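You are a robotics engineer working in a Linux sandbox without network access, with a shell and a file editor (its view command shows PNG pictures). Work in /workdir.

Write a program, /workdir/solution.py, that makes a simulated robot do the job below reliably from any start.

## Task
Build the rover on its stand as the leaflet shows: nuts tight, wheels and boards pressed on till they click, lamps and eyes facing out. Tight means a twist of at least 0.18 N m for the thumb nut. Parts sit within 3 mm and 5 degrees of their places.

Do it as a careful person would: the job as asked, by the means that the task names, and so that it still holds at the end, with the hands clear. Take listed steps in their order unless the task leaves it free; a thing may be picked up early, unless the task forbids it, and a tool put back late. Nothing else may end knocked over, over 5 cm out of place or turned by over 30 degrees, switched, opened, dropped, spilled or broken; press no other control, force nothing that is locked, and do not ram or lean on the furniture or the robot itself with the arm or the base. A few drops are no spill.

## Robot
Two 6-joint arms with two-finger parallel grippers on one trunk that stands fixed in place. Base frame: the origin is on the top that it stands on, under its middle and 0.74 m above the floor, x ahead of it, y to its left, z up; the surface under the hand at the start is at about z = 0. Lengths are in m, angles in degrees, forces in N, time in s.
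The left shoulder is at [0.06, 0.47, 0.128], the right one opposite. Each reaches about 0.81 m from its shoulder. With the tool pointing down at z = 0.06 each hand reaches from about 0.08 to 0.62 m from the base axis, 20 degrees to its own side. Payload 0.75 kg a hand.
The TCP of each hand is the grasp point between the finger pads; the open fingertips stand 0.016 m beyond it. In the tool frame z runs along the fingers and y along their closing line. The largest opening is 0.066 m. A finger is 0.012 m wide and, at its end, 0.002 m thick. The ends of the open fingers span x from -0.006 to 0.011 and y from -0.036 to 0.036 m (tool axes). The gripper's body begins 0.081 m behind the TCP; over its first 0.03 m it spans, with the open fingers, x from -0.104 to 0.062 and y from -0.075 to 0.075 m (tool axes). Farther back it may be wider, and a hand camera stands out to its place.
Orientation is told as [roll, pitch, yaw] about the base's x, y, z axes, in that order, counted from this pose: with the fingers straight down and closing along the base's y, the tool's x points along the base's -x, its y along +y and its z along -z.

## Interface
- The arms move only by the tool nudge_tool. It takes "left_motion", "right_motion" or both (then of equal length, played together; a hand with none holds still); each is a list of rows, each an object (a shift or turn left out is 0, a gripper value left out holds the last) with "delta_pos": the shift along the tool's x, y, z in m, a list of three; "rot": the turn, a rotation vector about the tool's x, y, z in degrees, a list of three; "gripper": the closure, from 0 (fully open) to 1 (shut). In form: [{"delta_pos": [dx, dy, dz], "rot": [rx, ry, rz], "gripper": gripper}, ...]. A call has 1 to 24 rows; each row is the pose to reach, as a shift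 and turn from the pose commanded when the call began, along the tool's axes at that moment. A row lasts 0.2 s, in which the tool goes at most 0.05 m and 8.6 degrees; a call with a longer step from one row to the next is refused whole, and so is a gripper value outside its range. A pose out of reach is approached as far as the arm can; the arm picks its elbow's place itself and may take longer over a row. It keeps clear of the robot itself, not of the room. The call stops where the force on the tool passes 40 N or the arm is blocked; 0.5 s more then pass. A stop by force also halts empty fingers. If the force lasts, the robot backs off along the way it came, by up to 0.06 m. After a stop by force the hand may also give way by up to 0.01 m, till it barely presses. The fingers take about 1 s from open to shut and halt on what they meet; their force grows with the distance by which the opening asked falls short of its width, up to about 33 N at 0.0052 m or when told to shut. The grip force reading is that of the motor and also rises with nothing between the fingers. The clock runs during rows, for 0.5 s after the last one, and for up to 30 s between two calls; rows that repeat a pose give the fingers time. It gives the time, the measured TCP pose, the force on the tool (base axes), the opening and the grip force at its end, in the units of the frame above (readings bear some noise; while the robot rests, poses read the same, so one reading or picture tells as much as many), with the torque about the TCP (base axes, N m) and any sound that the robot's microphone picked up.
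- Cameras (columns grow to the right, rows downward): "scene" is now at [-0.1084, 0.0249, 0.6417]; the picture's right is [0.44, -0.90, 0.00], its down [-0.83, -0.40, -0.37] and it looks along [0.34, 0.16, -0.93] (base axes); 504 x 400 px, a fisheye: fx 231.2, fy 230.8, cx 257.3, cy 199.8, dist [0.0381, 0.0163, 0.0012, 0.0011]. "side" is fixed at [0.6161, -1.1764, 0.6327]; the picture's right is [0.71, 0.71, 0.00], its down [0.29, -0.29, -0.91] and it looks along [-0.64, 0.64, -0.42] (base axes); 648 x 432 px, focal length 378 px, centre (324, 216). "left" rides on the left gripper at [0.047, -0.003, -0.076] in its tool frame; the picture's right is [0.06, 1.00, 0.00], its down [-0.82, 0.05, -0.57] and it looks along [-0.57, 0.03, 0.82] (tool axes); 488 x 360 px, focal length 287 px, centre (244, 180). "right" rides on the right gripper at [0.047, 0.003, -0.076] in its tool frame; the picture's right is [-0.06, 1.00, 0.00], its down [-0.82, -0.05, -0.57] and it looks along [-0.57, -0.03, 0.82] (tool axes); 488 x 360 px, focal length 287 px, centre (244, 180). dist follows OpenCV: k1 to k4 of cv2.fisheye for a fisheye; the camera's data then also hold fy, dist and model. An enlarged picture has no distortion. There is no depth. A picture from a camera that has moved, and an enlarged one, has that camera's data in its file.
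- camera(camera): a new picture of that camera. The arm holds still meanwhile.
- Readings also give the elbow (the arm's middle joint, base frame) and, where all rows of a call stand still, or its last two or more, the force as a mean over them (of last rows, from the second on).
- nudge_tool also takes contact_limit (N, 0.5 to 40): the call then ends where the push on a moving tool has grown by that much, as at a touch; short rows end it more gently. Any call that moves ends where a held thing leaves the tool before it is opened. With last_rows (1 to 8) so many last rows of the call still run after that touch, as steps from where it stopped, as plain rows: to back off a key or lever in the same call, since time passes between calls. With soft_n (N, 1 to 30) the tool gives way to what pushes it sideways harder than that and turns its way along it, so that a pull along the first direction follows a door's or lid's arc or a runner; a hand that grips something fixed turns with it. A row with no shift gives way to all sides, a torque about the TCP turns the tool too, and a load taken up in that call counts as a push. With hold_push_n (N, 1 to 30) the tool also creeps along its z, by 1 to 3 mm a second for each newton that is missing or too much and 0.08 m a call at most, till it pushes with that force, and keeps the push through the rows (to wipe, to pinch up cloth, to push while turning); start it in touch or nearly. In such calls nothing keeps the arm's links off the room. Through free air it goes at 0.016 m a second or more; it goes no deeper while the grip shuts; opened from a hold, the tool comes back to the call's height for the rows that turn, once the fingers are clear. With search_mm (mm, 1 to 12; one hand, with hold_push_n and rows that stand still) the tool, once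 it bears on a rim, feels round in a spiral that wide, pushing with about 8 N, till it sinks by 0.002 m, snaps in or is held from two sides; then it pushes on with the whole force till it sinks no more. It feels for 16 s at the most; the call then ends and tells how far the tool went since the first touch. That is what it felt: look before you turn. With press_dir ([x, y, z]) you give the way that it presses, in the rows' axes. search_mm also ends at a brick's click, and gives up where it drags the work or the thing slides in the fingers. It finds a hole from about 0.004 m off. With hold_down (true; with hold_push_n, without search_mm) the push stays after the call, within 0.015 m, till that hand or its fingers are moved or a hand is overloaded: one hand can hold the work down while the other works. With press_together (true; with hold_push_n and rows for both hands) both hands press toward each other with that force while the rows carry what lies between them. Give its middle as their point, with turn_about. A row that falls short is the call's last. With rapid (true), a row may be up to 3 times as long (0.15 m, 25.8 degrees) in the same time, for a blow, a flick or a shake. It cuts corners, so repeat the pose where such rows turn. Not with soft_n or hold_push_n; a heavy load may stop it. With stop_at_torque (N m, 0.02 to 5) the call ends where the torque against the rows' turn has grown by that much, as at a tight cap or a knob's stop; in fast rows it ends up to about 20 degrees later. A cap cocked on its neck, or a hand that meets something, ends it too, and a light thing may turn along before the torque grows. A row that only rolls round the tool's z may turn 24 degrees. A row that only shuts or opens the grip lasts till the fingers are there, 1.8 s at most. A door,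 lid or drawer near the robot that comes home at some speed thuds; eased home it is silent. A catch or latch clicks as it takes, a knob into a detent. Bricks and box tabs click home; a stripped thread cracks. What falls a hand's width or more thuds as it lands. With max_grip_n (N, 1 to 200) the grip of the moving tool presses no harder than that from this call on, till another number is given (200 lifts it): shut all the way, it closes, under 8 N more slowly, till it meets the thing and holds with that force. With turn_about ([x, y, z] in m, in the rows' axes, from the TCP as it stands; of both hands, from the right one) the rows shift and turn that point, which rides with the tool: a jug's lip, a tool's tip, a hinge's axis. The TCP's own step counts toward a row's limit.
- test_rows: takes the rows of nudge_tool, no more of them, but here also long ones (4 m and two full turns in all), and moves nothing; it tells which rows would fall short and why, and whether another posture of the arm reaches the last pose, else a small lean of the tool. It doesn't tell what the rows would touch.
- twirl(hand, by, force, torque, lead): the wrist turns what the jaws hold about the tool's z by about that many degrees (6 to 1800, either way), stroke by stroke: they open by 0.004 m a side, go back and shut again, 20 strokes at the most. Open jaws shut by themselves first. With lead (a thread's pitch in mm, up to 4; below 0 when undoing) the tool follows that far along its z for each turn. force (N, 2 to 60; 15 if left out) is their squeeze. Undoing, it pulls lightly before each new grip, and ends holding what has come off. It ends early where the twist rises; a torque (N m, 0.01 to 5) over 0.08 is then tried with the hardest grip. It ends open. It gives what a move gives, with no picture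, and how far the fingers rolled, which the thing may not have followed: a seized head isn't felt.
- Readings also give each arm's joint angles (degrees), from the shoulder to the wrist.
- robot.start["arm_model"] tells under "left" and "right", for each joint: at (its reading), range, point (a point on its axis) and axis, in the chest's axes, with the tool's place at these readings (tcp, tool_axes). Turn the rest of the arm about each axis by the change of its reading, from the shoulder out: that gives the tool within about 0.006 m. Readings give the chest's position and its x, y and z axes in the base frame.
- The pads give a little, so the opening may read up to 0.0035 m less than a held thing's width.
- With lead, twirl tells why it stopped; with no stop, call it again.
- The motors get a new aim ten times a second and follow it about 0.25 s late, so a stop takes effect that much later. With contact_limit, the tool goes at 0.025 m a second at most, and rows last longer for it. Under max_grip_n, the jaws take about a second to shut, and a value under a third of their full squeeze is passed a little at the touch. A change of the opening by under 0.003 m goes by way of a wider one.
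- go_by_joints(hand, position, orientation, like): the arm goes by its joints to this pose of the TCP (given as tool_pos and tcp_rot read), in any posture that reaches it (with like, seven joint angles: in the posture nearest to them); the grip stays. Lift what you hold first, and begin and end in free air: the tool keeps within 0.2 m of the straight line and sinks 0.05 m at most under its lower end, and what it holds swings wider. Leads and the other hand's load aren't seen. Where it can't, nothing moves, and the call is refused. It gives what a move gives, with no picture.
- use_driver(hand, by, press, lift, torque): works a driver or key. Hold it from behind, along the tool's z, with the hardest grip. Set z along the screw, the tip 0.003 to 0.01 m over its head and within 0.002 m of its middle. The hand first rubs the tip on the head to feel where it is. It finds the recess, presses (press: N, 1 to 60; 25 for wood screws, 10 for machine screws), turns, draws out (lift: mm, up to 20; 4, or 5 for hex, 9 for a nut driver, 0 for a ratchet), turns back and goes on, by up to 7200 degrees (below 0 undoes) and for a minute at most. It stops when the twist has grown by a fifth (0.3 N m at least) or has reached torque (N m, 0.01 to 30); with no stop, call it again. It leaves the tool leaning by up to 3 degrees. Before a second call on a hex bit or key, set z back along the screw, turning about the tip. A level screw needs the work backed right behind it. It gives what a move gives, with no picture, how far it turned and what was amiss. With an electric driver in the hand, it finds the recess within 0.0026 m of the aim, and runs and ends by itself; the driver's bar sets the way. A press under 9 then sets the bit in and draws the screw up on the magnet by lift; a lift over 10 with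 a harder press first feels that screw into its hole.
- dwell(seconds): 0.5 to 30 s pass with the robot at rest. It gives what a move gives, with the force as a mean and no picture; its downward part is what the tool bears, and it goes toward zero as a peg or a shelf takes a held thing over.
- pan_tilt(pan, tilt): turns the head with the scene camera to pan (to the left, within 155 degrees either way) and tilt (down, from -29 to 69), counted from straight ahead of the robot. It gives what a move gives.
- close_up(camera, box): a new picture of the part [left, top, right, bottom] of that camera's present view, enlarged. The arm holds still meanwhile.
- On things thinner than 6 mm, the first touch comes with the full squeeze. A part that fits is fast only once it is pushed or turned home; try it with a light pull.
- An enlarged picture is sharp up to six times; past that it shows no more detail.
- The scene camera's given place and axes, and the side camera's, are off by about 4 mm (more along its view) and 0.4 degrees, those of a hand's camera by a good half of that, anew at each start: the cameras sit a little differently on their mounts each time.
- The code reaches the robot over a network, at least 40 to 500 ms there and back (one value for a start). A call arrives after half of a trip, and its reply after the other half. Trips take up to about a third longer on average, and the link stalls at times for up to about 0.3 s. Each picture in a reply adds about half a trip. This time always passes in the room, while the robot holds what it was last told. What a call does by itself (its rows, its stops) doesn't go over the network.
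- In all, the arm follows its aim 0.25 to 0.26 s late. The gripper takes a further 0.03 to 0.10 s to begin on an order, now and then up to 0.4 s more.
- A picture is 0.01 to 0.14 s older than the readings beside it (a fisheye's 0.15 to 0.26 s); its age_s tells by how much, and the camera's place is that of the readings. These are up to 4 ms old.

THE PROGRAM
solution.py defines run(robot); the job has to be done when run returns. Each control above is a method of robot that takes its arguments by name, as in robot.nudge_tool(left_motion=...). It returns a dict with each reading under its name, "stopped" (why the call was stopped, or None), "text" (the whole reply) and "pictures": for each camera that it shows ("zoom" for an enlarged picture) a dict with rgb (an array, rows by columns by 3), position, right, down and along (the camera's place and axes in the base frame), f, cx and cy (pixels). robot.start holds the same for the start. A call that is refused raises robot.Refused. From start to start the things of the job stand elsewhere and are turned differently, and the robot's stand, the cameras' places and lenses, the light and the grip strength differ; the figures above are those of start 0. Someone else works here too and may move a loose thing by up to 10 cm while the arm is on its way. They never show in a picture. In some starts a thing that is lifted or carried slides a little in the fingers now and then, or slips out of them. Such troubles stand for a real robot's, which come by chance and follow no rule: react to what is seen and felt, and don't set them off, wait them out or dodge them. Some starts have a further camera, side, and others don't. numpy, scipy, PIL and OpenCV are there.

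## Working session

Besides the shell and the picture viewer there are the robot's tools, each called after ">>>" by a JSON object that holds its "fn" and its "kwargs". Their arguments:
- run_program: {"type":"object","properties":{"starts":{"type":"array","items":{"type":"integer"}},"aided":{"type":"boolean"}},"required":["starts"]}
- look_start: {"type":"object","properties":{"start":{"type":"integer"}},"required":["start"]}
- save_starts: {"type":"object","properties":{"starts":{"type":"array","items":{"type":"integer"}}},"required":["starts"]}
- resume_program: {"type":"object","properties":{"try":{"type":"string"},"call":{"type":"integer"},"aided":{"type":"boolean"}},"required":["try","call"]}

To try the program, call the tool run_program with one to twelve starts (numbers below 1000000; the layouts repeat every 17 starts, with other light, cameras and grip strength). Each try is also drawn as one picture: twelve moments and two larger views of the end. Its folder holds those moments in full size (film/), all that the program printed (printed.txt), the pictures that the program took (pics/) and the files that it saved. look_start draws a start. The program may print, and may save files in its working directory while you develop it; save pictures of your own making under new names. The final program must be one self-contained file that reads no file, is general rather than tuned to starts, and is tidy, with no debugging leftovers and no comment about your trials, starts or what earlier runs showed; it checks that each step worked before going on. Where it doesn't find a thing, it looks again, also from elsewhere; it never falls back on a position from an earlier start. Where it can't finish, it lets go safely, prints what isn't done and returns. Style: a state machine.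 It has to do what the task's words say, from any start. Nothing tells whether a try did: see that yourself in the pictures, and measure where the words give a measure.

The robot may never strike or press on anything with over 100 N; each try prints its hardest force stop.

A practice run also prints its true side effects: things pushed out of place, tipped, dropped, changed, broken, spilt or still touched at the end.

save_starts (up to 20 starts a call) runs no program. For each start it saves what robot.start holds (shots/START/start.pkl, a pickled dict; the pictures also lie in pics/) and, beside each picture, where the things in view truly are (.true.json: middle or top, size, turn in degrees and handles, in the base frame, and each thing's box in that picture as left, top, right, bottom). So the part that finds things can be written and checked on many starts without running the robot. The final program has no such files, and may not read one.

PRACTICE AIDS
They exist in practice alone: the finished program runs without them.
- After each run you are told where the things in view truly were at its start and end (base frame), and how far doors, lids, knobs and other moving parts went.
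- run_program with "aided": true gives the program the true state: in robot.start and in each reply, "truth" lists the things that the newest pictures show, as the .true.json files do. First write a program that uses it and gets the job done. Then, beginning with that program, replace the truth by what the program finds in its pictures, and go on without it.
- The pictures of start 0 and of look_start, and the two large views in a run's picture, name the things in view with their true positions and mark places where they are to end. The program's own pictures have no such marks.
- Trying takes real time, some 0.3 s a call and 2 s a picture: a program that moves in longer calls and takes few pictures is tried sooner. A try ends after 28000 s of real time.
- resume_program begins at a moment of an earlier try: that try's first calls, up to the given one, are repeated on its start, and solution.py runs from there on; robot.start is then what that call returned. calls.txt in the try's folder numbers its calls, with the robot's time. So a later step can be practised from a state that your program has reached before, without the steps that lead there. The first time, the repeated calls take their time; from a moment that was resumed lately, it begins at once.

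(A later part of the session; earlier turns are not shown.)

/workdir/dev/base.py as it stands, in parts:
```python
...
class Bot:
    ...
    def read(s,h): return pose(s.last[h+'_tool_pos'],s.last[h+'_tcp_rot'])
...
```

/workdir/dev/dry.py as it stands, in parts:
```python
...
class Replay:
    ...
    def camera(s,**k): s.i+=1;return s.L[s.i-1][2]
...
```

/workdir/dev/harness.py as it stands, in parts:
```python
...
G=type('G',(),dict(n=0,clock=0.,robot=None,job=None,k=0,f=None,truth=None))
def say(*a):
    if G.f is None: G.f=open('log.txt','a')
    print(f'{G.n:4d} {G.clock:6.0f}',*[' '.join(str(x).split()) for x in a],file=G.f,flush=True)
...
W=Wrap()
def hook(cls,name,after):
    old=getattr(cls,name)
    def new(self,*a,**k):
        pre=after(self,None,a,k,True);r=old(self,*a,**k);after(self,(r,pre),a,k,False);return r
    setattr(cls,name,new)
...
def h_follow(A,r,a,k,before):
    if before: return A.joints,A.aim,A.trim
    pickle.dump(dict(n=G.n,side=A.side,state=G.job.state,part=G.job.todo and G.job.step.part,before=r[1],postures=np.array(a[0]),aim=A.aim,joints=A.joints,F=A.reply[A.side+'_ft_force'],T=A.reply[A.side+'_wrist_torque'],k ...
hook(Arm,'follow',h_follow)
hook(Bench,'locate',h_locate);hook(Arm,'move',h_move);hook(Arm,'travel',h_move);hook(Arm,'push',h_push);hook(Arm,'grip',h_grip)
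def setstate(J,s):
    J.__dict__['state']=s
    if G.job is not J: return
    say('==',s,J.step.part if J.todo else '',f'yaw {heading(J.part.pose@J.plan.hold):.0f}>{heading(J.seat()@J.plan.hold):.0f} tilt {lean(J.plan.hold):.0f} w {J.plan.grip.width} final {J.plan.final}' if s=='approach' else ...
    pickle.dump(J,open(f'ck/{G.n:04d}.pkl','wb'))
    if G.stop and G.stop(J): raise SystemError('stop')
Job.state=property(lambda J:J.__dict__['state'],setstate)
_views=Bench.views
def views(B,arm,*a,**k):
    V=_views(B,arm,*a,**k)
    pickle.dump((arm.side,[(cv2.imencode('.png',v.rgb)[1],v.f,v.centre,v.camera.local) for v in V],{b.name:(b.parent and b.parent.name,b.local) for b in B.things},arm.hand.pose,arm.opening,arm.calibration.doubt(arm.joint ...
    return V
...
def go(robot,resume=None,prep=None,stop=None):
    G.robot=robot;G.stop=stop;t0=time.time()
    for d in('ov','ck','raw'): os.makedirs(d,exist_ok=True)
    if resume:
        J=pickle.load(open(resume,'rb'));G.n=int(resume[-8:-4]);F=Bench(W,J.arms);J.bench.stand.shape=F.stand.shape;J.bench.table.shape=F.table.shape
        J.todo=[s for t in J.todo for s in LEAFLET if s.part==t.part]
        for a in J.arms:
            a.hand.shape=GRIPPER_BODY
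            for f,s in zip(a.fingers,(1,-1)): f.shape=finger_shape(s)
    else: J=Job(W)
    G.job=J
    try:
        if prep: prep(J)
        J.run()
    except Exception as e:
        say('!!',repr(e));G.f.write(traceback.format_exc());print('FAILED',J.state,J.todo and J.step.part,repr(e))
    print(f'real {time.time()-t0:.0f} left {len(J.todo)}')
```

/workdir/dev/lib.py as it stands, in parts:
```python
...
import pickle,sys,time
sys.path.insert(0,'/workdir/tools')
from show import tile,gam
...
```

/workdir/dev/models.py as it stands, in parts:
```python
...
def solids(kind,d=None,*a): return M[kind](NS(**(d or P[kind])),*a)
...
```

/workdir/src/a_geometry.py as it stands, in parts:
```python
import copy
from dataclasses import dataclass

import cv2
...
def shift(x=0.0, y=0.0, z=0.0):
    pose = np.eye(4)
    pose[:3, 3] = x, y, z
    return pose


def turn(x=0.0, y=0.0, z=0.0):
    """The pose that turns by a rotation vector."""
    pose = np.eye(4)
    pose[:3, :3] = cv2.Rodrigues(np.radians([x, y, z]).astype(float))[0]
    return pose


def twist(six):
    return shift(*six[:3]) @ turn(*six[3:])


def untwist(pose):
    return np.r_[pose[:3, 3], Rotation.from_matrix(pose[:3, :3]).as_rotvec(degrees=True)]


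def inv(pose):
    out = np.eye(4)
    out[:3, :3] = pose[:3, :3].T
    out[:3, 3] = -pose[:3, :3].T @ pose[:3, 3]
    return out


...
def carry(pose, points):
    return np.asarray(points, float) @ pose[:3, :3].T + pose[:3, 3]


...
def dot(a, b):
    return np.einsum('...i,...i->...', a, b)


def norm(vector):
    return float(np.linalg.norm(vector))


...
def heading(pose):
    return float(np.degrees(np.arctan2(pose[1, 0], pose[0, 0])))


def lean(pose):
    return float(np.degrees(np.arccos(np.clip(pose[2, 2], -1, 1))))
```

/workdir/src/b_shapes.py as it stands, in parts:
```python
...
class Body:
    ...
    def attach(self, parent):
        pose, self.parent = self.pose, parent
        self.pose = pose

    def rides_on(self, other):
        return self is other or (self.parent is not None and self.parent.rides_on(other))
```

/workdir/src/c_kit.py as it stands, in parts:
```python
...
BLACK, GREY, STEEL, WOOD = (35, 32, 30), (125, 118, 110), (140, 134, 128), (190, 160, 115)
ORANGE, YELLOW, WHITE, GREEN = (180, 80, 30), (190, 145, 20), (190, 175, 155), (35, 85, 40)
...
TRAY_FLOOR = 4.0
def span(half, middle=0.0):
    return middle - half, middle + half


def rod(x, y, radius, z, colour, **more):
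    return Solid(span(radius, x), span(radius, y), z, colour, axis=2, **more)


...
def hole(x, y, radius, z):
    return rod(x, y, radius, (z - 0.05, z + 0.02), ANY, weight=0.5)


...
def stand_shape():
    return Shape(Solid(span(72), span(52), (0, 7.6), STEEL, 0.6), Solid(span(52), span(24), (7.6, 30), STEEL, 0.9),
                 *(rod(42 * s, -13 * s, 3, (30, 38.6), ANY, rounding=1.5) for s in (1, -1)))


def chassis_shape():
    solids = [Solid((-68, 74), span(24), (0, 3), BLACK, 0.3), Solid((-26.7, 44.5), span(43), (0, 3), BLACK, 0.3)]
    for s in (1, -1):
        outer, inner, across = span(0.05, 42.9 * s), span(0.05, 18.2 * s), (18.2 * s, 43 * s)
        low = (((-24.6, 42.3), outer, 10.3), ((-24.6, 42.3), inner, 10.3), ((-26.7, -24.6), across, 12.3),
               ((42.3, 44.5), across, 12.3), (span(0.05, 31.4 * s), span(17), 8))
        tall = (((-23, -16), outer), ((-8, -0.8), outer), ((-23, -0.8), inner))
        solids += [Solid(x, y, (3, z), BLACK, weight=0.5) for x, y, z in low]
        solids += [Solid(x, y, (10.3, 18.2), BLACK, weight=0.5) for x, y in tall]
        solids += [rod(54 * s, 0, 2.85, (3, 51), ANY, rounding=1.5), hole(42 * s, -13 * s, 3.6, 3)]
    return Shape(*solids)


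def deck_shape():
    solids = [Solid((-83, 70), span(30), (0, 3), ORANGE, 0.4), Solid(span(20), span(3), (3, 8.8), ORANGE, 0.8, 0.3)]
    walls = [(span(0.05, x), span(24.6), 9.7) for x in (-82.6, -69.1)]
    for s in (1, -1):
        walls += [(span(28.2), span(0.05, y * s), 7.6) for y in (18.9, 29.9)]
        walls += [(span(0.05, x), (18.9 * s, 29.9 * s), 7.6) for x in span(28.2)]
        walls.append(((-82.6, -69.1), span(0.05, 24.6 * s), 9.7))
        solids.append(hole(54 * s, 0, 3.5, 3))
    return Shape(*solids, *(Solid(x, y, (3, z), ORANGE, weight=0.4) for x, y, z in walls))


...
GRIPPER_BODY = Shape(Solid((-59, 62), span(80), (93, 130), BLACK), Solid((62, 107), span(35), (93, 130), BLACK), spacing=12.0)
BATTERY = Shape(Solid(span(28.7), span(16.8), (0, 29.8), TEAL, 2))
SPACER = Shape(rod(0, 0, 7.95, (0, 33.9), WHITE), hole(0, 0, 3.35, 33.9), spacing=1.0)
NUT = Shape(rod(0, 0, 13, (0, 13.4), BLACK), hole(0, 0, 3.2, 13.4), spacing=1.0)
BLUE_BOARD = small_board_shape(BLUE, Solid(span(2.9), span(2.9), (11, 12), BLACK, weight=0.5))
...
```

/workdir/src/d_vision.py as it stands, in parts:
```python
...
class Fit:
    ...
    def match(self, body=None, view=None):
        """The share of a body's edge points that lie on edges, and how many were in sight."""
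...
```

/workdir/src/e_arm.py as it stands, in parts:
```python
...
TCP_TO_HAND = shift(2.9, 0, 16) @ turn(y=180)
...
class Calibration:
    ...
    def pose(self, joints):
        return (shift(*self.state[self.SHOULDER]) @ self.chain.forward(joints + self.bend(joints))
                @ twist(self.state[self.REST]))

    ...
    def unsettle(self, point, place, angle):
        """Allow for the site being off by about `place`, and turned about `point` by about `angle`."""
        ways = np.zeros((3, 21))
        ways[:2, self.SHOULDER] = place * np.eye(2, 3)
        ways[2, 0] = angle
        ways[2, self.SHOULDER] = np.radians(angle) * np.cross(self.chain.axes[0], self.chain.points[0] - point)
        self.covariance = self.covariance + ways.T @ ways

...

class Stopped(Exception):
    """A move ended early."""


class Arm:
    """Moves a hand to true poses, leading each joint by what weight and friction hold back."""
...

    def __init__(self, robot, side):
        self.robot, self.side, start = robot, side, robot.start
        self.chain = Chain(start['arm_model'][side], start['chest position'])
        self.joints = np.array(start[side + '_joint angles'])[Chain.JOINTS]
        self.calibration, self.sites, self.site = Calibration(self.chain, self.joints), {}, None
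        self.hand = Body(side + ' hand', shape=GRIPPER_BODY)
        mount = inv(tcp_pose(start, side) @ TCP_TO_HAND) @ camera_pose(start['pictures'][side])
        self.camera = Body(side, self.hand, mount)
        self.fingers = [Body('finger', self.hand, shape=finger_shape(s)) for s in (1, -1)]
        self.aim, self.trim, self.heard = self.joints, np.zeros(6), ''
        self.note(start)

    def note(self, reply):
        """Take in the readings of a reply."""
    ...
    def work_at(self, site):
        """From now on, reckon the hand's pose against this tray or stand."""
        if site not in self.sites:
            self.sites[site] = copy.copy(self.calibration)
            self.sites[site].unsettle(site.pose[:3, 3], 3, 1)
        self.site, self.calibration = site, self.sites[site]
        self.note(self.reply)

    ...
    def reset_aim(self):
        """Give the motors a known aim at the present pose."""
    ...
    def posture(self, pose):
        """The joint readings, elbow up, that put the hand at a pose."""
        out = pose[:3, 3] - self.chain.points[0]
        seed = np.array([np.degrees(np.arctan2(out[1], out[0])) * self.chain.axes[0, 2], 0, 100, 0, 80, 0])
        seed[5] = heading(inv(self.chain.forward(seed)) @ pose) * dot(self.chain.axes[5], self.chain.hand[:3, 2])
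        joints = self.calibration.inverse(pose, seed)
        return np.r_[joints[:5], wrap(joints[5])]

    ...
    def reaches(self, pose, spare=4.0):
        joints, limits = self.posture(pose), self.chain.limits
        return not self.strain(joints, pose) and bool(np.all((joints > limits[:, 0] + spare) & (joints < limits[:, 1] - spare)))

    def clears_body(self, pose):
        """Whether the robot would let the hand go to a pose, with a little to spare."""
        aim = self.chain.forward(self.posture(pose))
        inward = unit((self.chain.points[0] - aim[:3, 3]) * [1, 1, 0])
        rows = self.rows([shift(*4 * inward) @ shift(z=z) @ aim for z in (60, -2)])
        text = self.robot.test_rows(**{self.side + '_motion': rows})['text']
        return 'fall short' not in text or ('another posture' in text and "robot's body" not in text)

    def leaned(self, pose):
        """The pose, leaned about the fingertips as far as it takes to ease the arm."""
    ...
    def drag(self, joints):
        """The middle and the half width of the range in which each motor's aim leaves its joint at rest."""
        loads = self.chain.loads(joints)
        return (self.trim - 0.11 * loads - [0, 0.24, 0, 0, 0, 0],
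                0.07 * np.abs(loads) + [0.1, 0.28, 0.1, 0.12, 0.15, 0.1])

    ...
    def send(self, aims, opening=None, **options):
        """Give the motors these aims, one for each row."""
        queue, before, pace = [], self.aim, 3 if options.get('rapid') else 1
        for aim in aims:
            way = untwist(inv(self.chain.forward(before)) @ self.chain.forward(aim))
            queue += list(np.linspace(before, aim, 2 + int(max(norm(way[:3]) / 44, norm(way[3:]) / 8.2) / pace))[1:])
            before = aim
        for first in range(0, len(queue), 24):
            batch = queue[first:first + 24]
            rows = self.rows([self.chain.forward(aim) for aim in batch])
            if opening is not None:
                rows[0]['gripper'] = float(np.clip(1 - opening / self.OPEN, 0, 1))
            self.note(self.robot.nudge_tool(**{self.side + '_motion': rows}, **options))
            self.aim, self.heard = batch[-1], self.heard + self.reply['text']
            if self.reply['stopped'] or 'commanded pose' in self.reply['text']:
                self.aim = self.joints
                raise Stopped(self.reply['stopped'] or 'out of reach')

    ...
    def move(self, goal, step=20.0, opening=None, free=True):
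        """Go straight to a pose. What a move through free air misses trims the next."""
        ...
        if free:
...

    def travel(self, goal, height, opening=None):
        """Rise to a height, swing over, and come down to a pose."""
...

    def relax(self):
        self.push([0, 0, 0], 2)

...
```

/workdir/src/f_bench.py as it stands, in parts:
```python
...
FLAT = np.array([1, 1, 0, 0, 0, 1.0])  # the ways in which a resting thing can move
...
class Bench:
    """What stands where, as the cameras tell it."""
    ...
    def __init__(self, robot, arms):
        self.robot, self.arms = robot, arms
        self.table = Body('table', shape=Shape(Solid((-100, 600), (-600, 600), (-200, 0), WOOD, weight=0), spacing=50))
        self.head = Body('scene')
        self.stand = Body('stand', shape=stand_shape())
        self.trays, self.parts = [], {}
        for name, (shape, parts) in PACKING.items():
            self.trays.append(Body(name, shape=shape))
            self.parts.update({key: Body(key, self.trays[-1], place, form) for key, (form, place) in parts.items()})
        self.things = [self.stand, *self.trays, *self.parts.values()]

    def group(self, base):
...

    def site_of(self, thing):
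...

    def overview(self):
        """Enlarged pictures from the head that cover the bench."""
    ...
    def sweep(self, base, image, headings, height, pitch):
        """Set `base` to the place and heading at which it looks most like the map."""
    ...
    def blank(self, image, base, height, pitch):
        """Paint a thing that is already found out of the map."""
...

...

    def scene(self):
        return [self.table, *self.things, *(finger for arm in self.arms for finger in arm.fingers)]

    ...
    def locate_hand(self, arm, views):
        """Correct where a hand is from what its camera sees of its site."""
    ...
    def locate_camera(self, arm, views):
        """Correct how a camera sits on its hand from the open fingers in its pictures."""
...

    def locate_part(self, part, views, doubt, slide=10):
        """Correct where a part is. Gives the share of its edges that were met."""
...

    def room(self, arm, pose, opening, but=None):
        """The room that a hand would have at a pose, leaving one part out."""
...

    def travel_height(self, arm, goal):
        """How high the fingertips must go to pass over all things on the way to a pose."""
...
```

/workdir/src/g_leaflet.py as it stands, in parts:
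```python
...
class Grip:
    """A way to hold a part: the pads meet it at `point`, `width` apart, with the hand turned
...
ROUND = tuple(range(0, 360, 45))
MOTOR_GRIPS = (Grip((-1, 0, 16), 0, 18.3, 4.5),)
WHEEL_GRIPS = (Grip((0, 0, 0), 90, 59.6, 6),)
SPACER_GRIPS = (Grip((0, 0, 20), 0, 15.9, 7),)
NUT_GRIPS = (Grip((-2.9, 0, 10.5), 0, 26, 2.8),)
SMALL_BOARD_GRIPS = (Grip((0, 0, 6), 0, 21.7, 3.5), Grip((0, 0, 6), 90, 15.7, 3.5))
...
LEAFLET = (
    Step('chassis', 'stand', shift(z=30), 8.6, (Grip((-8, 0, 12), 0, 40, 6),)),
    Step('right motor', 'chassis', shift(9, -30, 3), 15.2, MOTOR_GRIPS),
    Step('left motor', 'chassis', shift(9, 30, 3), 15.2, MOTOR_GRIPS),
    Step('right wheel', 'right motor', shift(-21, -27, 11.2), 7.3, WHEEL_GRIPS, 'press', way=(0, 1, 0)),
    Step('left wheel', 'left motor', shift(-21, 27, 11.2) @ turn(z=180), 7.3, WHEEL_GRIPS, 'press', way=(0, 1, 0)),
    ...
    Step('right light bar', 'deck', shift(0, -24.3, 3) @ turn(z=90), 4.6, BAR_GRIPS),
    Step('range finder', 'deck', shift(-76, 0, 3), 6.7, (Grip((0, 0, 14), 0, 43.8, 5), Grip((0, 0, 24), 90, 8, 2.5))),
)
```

View /workdir/tmp/a.png

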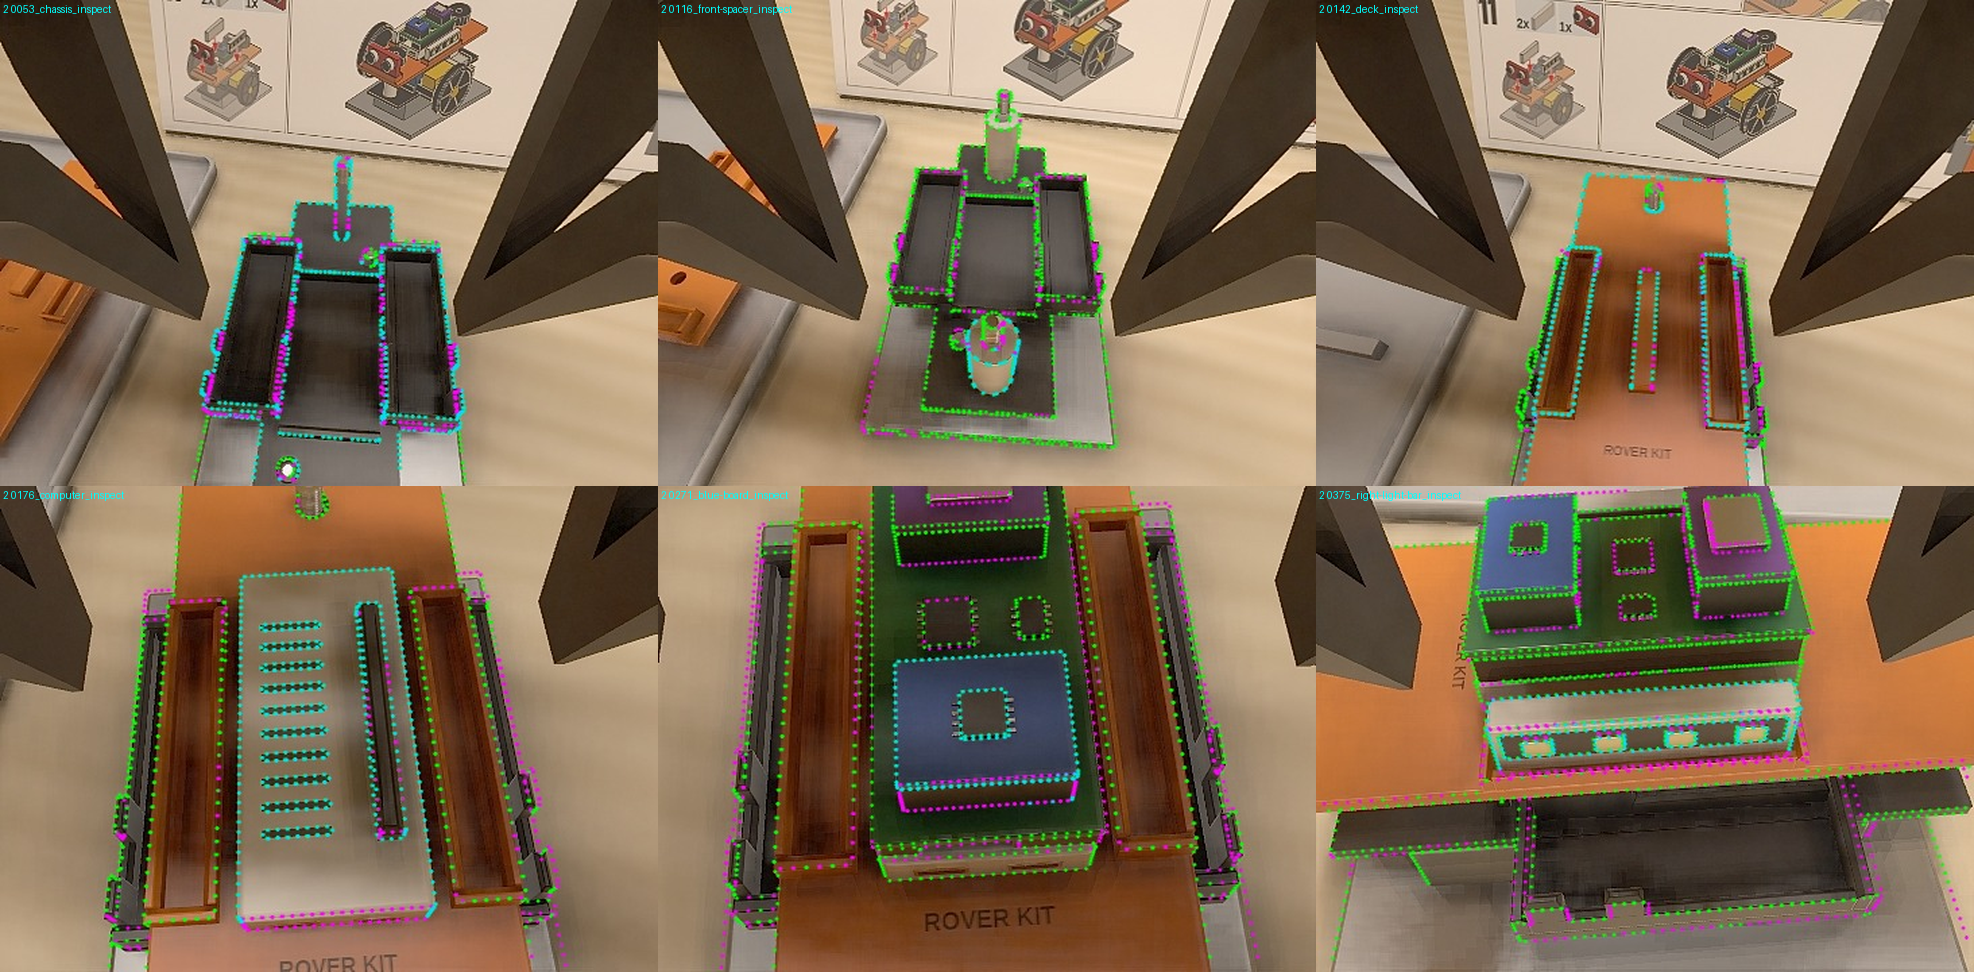

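```bash
cd /workdir && python3 - <<'E'
import re
def sub(p,*pairs):
    s=open(p).read()
    for a,b in pairs:
        assert a in s,(p,a);s=s.replace(a,b)
    open(p,'w').write(s)
open('tools/sub.py','w').write('''def sub(p,*pairs):
    p='/workdir/'+p;s=open(p).read()
    for a,b in pairs:
        assert a in s,(p,a);s=s.replace(a,b)
    open(p,'w').write(s)
def between(p,a,b,new):
    p='/workdir/'+p;s=open(p).read();i=s.index(a);j=s.index(b,i+1) if b else len(s);open(p,'w').write(s[:i]+new+s[j:])
''')
for f in ('src/e_arm.py','src/f_bench.py'):
    s=open(f).read();s=re.sub(r"self\.robot\.(\w+)\(\n",r"self.link.call(\n            '\1',",s);s=re.sub(r"self\.robot\.(\w+)\(",r"self.link.call('\1', ",s)
    s=s.replace("',            hand","', hand").replace('self.robot, ','self.link, ').replace('(self, robot, ','(self, link, ').replace('= robot, side, robot.start','= link, side, link.start').replace('= robot, arms','= link, arms');open(f,'w').write(s)
sub('src/a_geometry.py',('import copy\n','import copy\nimport re\n'))
sub('src/e_arm.py',('''class Stopped(Exception):
    """A move ended early."""
''','''class Trouble(Exception):
    """Something did not work out."""


class Stopped(Trouble):
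    """A move ended early."""


class Link:
    """Calls the robot and keeps the sounds that it tells of."""

    def __init__(self, robot):
        self.robot, self.start, self.sounds = robot, robot.start, []

    def call(self, control, **arguments):
        try:
            reply = getattr(self.robot, control)(**arguments)
        except self.robot.Refused as refusal:
            raise Trouble(f'{control} was refused: {refusal}') from refusal
        self.sounds += re.findall(r'\\w+', ' '.join(re.findall(r'heard: (.*)', reply['text'])))
        return reply
'''),("self.aim, self.trim, self.heard = self.joints, np.zeros(6), ''","self.aim, self.trim = self.joints, np.zeros(6)"),
("self.aim, self.heard = batch[-1], self.heard + self.reply['text']","self.aim = batch[-1]"),
('''    def relax(self):''','''    def roll(self, poses, opening, **options):
        """Set the opening, then turn briskly through poses about the fingers' axis."""
        postures = [self.posture(pose) for pose in poses]
        self.send([self.aim] + [joints + self.drag(joints)[0] for joints in postures], opening, rapid=True, **options)
        self.trim = np.clip(self.trim + 0.3 * (postures[-1] - self.joints) * [1, 1, 1, 1, 1, 0], -0.8, 0.8)

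    def relax(self):'''))
sub('src/c_kit.py',("(7.6, 30), STEEL","(7.6, 31), STEEL"),("(30, 38.6)","(31, 39)"),
("    for s in (1, -1):\n        outer, inner","    solids.append(rod(-60, 0, 8, (-16, 0), WHITE, weight=0))\n    for s in (1, -1):\n        outer, inner"),
("span(24.6), 9.7)","span(24.6), 10.5)"),("24.6 * s), 9.7)","24.6 * s), 10.5)"),
("span(28.7), span(16.8), (0, 29.8)","span(28.9), span(16.9), (0, 29.9)"),
("rod(0, 0, 13, (0, 13.4), BLACK), hole(0, 0, 3.2, 13.4)","rod(0, 0, 12.9, (0, 13.9), BLACK), hole(0, 0, 3.2, 13.9)"))
sub('src/g_leaflet.py',("shift(z=30), 8.6","shift(z=31), 8"),("Grip((-2.9, 0, 10.5), 0, 26, 2.8)","Grip((-0.8, 0, 10), 0, 26, 3)"),
("Grip((0, 0, 24), 90, 8, 2.5))","Grip((-3.5, 12, 18), 90, 15, 3))"),("Grip((-8, 0, 12), 0, 40, 6)","Grip((-8, 0, 12), 0, 41, 6)"),("0, 18.3, 4.5","0, 18.8, 4.5"))
sub('src/f_bench.py',('''    def scene(self):''','''    def refind(self, site):
        """Find a tray or the stand anew from the head."""
        views = self.overview()[0]
        image = self.plan(views, 8, 4.0)
        for other in [self.stand, *self.trays]:
            if other is not site:
                self.blank(image, other, 8, 4.0)
        self.sweep(site, image, np.arange(-40, 41, 8), 8, 4.0)
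        self.sweep(site, image, np.arange(-6, 7, 2), 8, 4.0)
        fit = Fit(views, self.group(site), self.scene(), {site: FLAT * 5}, (8, 4, 3))
        for arm in self.arms:
            if site in arm.sites:
                arm.sites[site].unsettle(site.pose[:3, 3], 3, 1)
        return fit

    def scene(self):'''))
E
cat > src/h_job.py <<'E'


# ---------------------------------------------------------------- the job

class SiteLost(Trouble):
    """The hand's camera does not show the tray or the stand where it was."""


class PartLost(Trouble):
    """The part is not where it was."""


@dataclass
class Plan:
    """How one part is moved: by which arm and grip, and to which pose on which base."""

    arm: Arm
    grip: Grip
    hold: np.ndarray  # the hand in the part's frame
    base: Body
    seat: np.ndarray
    final: bool  # False where the part is only set down to be taken anew


class Job:
    """The state machine. Each state does one thing, checks it, and names the next state."""

    def __init__(self, robot):
        self.link = Link(robot)
        self.arms = [Arm(self.link, 'left'), Arm(self.link, 'right')]
        self.bench = Bench(self.link, self.arms)
        self.todo = list(LEAFLET)
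        self.arm, self.plan, self.held, self.troubles = self.arms[1], None, None, 0
        self.state = 'survey'

    def run(self):
        while self.state:
            try:
                self.state = getattr(self, self.state)()
            except SiteLost as trouble:
                self.trouble, self.troubles = trouble, self.troubles + 1
                if self.troubles > 4:
                    raise
                self.state = 'retreat'

    @property
    def step(self):
        return self.todo[0]

    @property
    def part(self):
        return self.bench.parts[self.step.part]

    # States

    def survey(self):
        self.link.call('pan_tilt', pan=0, tilt=68)
        for arm in self.arms:
            arm.reset_aim()
            arm.travel(self.home(arm), 150, Arm.OPEN)
            if not self.bench.locate_camera(arm, self.bench.views(arm, arm.hand.pose[:3, 3], 2.0)):
                raise Trouble('the fingers are not seen')
        self.bench.survey()
        return 'choose'

    def choose(self):
        if not self.todo:
            return 'finish'
        step = self.step
        arm = min(self.arms, key=lambda arm: norm(arm.chain.points[0, :2] - self.part.pose[:2, 3]))
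        if arm is not self.arm:
            self.park()
            self.arm = arm
        if self.unknown_sites():
            return 'acquaint'
        base = self.bench.parts.get(step.base, self.bench.stand)
        self.plan = self.find_plan(arm, base, [step.seat @ turn(z=spin) for spin in step.spins], True)
        if not self.plan:
            tray = self.bench.trays[self.arms.index(arm)]
            self.plan = self.find_plan(arm, tray, [shift(20, -50, TRAY_FLOOR)], False)
        if not self.plan:
            raise Trouble('no grip reaches it')
        return 'approach'

    def acquaint(self):
        arm, site = self.arm, self.unknown_sites()[0]
        arm.work_at(site)
        if site is self.bench.stand:
            self.go(site.pose @ shift(-25, 0, 125))
            self.look()
            self.go(shift(z=max(58, self.bench.travel_height(arm, site.pose))) @ site.pose @ shift(-25))
        else:
            self.go(shift(150, np.sign(site.pose[1, 3]) * 235, 140))
        self.look()
        arm.known.add(site)
        return 'choose'

    def approach(self):
        arm, part = self.arm, self.part
        arm.work_at(self.bench.site_of(part))
        self.go(shift(z=42) @ part.pose @ self.plan.hold, Arm.OPEN)
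        if self.bench.locate_part(part, self.look(part), [2, 2, 0.3, 0.2, 0.2, 3]) < 0.5:
            raise PartLost('it is not where it was')
        return 'take'

    def take(self):
        arm, part, grip = self.arm, self.part, self.plan.grip
        goal = part.pose @ self.plan.hold
        top = min(carry(part.pose, part.shape.box())[:, 2].max(), goal[2, 3] + 20)
        above = shift(z=top + 5 - goal[2, 3]) @ goal
        arm.move(above, opening=min(Arm.OPEN, grip.width + 16))
        self.bench.locate_part(part, self.look(), [0.7, 0.7, 0.1, 0.1, 0.1, 1], 0)
        goal = part.pose @ self.plan.hold
        self.settle(shift(z=top + 5 - goal[2, 3]) @ goal, 1.2, 4)
        arm.move(goal, 4)
        self.settle(goal, 1.2, 1.0)
        arm.grip(0, max_grip_n=200)
        slip = untwist(inv(arm.hand.pose) @ part.pose @ self.plan.hold)
        part.attach(arm.hand)
        part.local = self.held = twist(slip * [1, 0, 1, 0, 1, 0]) @ inv(self.plan.hold)
        if abs(arm.opening - grip.width + 1.2) > 3:
            raise PartLost(f'the fingers closed to {arm.opening:.1f} mm')
        arm.move(shift(z=16) @ arm.hand.pose, 3)
        self.check_hold(self.look(part))
        return 'bring'

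    def bring(self):
        self.arm.work_at(self.bench.site_of(self.plan.base))
        gate = self.hand_at(self.entry() + 5)
        aside = shift(-25, 30) if self.step.part in ('chassis', 'deck') else shift()
        self.go(shift(z=30 if self.way()[2] > -0.5 else 18) @ gate @ aside)
        self.check_hold(self.look(self.part))
        return 'insert'

    def insert(self):
        arm, entry = self.arm, self.entry()
        self.link.sounds.clear()
        for attempt in range(4):
            arm.move(self.hand_at(entry + 5), 6)
            self.check_hold(self.look(self.part))
            self.settle(self.hand_at(entry + 3), 0.7, 3, self.way())
            arm.move(self.hand_at(max(entry - 9, -3)), 1.5, free=False)
            self.check_hold(self.look(self.part))
            if self.short() > max(entry - 3, 1.5) and not self.link.sounds and attempt:
                way = (arm.hand.pose @ inv(TCP_TO_HAND))[:3, :3].T @ self.way()
                arm.note(self.link.call('nudge_tool', **{arm.side + '_motion': [{}] * 3}, hold_push_n=9, search_mm=3, press_dir=way.tolist()))
                arm.aim = arm.joints + arm.drag(arm.joints)[0]
                self.check_hold(self.look(self.part))
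            if self.short() < max(entry - 3, 1.5) or self.link.sounds:
                break
        else:
            raise Trouble('it does not go in')
        if self.plan.final and self.step.finish != 'leave':
            return self.step.finish
        for _ in range(2):
            if self.short() > 1.0:
                arm.move(self.hand_at(-2), 4, free=False)
                self.check_hold(self.look(self.part))
        return 'release'

    def press(self):
        for beyond in (1.5, 3, 4.5, -6, 1.5, 3, 5) if self.way()[2] > -0.5 else (5, 9, 14, -7, 4, 9, 15):
            if self.link.sounds[-1:] == ['snap']:
                return 'release'
            self.arm.move(self.hand_at(-beyond), 1.5, free=False)
            self.check_hold(self.look(self.part))
        raise Trouble('it does not click')

    def screw(self):
        arm, nut = self.arm, self.part
        nut.attach(self.plan.base)
        nut.local = self.plan.seat
        wrist = arm.joints[5]
        middle = np.clip(-wrist, -60, 60)
        high = arm.hand.pose[2, 3] - self.seat()[2, 3]
        arm.roll(self.stroke(0, middle - 90, high - 1), 0, max_grip_n=10)
        here = middle - 90
        for count in range(60):
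            first, last, high = (middle + 90, middle - 90, 11.5) if count < 8 else (30, -30, 5.5)
            if count == 8:
                arm.roll(self.stroke(here, 0, 11.5), 34)
                self.look()
                here = 0
            arm.roll(self.stroke(here, first, high), 34 if count < 8 else 32)
            here = last
            try:
                arm.roll(self.stroke(first, last, high), 0, max_grip_n=10, **({} if count < 8 else {'stop_at_torque': 0.12}))
            except Stopped:
                break
            if abs((arm.aim - arm.joints)[5]) > 2:
                break
        return 'tighten'

    def tighten(self):
        arm = self.arm
        arm.roll(self.stroke(heading(inv(self.seat() @ self.plan.hold) @ arm.hand.pose), 25, 5.5), 32)
        arm.grip(0, max_grip_n=200)
        for angle in range(23, -30, -2):
            arm.roll(self.stroke(angle + 2, angle, 5.5), 0)
            if abs(arm.reply[arm.side + '_wrist_torque'][2]) > 0.4:
                break
        return 'release'

    def release(self):
        arm, part, plan = self.arm, self.part, self.plan
        arm.relax()
        part.attach(plan.base)
        part.local = plan.seat
        arm.grip(min(Arm.OPEN, plan.grip.width + 7))
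        top = min(carry(part.pose, part.shape.box())[:, 2].max(), arm.hand.pose[2, 3] + 30)
        arm.move(shift(z=top + 8 - arm.hand.pose[2, 3]) @ arm.hand.pose, 4)
        arm.reset_aim()
        return 'inspect'

    def inspect(self):
        part = self.part
        self.go(shift(z=42) @ self.seat() @ self.plan.hold, Arm.OPEN)
        self.bench.locate_part(part, self.look(part), [1, 1, 0.1, 0.1, 0.1, 2])
        if self.plan.final:
            self.todo.pop(0)
        return 'choose'

    def retreat(self):
        arm, part = self.arm, self.part
        holding = part.rides_on(arm.hand)
        if holding and norm((self.seat() - part.pose)[:3, 3]) < self.entry() + 2:
            arm.move(self.hand_at(self.entry() + 5), 3)
        self.park()
        self.bench.refind(arm.site)
        if holding:
            return 'bring'
        return 'inspect' if part.rides_on(self.bench.stand) else 'choose'

    def finish(self):
        self.park()

    # Helpers of the states

    @staticmethod
    def home(arm):
        return shift(340, np.sign(arm.chain.points[0, 1]) * 380, 190)

    def park(self):
        self.go(self.home(self.arm))

    def unknown_sites(self):
        return [site for site in (self.bench.site_of(self.part), self.bench.stand) if site not in self.arm.known]

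    def go(self, goal, opening=None):
        arm = self.arm
        if norm((goal - arm.hand.pose)[:2, 3]) < 6 and norm(untwist(inv(goal) @ arm.hand.pose)[3:]) < 5:
            arm.move(arm.leaned(goal), opening=opening)
        else:
            arm.travel(goal, self.bench.travel_height(arm, goal), opening)

    def look(self, part=None):
        point = None if part is None else carry(part.pose, (part.shape.lo + part.shape.hi) / 2)
        size = 0 if part is None else norm(part.shape.hi - part.shape.lo)
        views = self.bench.views(self.arm, None if size > 120 else point, 2.6 if size < 45 else 1.9)
        if not self.bench.locate_hand(self.arm, views):
            raise SiteLost('the hand does not see what it should')
        return views

    def check_hold(self, views, slack=1.0):
        """Measure how the part sits in the fingers."""
        axes = self.part.local[:3, :3] ** 2
        doubt = slack * np.r_[np.array([0.7, 0.4, 0.15]) @ axes, np.array([0.2, 0.5, 0.5]) @ axes]
        self.part.local = self.held
        if self.bench.locate_part(self.part, views, doubt, 0) < 0.3:
            raise PartLost('it is not seen in the fingers')

    def settle(self, goal, across, along, way=(0, 0, 1), tries=6):
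        """Move to a pose again and again till the hand is near enough, across and along a way."""
        arm = self.arm
        for _ in range(tries):
            miss = goal[:3, 3] - arm.hand.pose[:3, 3]
            turned = norm(untwist(inv(goal) @ arm.hand.pose)[3:])
            if norm(np.cross(miss, way)) < across and abs(dot(miss, way)) < along and turned < 0.8:
                break
            arm.move(goal, 2)

    def stroke(self, first, last, height):
        """The hand's poses for a turn round a post, at a height over the nut's seat."""
        hold = shift(z=height - self.plan.hold[2, 3]) @ self.plan.hold
        return [self.seat() @ turn(z=angle) @ hold for angle in np.linspace(first, last, 2 + int(abs(last - first) / 22))[1:]]

    def entry(self):
        return self.step.entry if self.plan.final else 0.0

    def seat(self):
        return self.plan.base.pose @ self.plan.seat

    def way(self):
        return self.seat()[:3, :3] @ self.step.way

    def short(self):
        """How far the part still has to go."""
        return dot(self.seat()[:3, 3] - self.part.pose[:3, 3], self.way())

    def hand_at(self, short):
        """Where the hand is when the part in it is this far from home."""
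        return shift(*-short * self.way()) @ self.seat() @ inv(self.part.local)

    def find_plan(self, arm, base, seats, final):
        step, part, options = self.step, self.part, []
        for rank, grip in enumerate(step.grips):
            holds = ([turn(z=spin) @ grip.pose() for spin in step.spins] if step.finish == 'screw' else
                     [grip.pose(spin, tilt) for spin in sorted({0, 180, *step.spins}) for tilt in (0, 10, -10, 20, -20, 30, -30)])
            for hold in holds:
                for seat in seats:
                    ends = part.pose @ hold, base.pose @ seat @ hold
                    cost = 3 * rank + sum(lean(pose) / 10 + abs(heading(pose)) / 90 for pose in ends)
                    options.append((cost, ends, Plan(arm, grip, hold, base, seat, final)))
        for _, (first, last), plan in sorted(options, key=lambda option: option[0]):
            before = shift(*(base.pose @ plan.seat)[:3, :3] @ step.way * -(step.entry + 4)) @ last
            if (all(arm.reaches(pose) for pose in (first, shift(z=22) @ first, last, before))
                    and self.bench.room(arm, first, min(Arm.OPEN, plan.grip.width + 16), part) > 0.7
                    and self.bench.room(arm, last, min(Arm.OPEN, plan.grip.width + 7), part) > 0.7
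                    and arm.clears_body(first) and arm.clears_body(last)):
                return plan
        return None


def run(robot):
    Job(robot).run()
E
python3 - <<'E'
import sys;sys.path.insert(0,'/workdir/tools')
from sub import *
sub('src/e_arm.py',("        self.aim, self.trim = self.joints, np.zeros(6)\n","        self.aim, self.trim, self.known = self.joints, np.zeros(6), set()\n"))
sub('dev/harness.py',("hook(Arm,'follow',h_follow)","""hook(Arm,'follow',h_follow)
_roll=Arm.roll
def roll(a,poses,opening,**k):
    try: _roll(a,poses,opening,**k)
    finally:
        J=G.job;say('  roll','%.1f'%heading(inv(J.seat()@J.plan.hold)@a.hand.pose),'lag',(a.aim-a.joints)[5].round(2),'nut',carry(inv(a.hand.pose)@J.seat(),[0,0,0]).round(1),'T',a.reply[a.side+'_wrist_torque'][2],round(a.opening,1))
Arm.roll=roll
def _ti(s,*a):
    Exception.__init__(s,*a);say('!! trouble',type(s).__name__,*a)
Trouble.__init__=_ti
def h_refind(B,r,a,k,before):
    if not before: say('  refind',a[0].name,a[0].pose[:3,3].round(1),round(heading(a[0].pose),1),'m %.2f/%d'%r[0].match())
hook(Bench,'refind',h_refind)"""),
("print('FAILED'","""
        try:
            W.dwell(seconds=2);r=W.camera(camera='scene');pickle.dump((r,W.camera(camera=J.arm.side)),open('end.pkl','wb'))
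        except Exception: pass
        print('FAILED'"""),("format_exc());\n","format_exc())\n"))
E
cat > solution.py <<'E'
import sys,os
sys.path.insert(0,'/workdir/dev')
import harness
def run(robot): harness.go(robot)
E
cat dev/dry.py; python3 -c "
import sys;sys.path.insert(0,'dev');import harness"
```

```text
# plan every step offline on logged surveys
from lib import *
class Replay:
    def __init__(s,L): s.L=L;s.start=L[0][2];s.i=2
    def camera(s,**k): s.i+=1;return s.L[s.i-1][2]
    close_up=camera
    def test_rows(s,**k): return {'text':'every'}
for st in map(int,sys.argv[1:]):
    L=pickle.load(open(f'/workdir/runs/008_start{st}/log.pkl','rb'));J=Job(Replay(L));J.bench.survey();J.go=lambda *a:None;o=[];t=time.time()
    while J.todo:
        try:
            J.choose();p=J.plan;o.append(f'{J.step.part[:8]}:{heading(J.part.pose@p.hold):.0f}>{heading(J.seat()@p.hold):.0f}/{lean(p.hold):.0f}{"" if p.final else "R"}')
            J.part.parent=p.base;J.part.local=p.seat
            if not p.final and o[-2][-1]!='R': continue
        except Trouble: o.append(J.step.part+':NONE')
        J.part.parent=J.bench.parts.get(J.step.base,J.bench.stand);J.part.local=J.step.seat;J.todo.pop(0)
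    print(st,'%.0fs'%(time.time()-t),' '.join(o))
```

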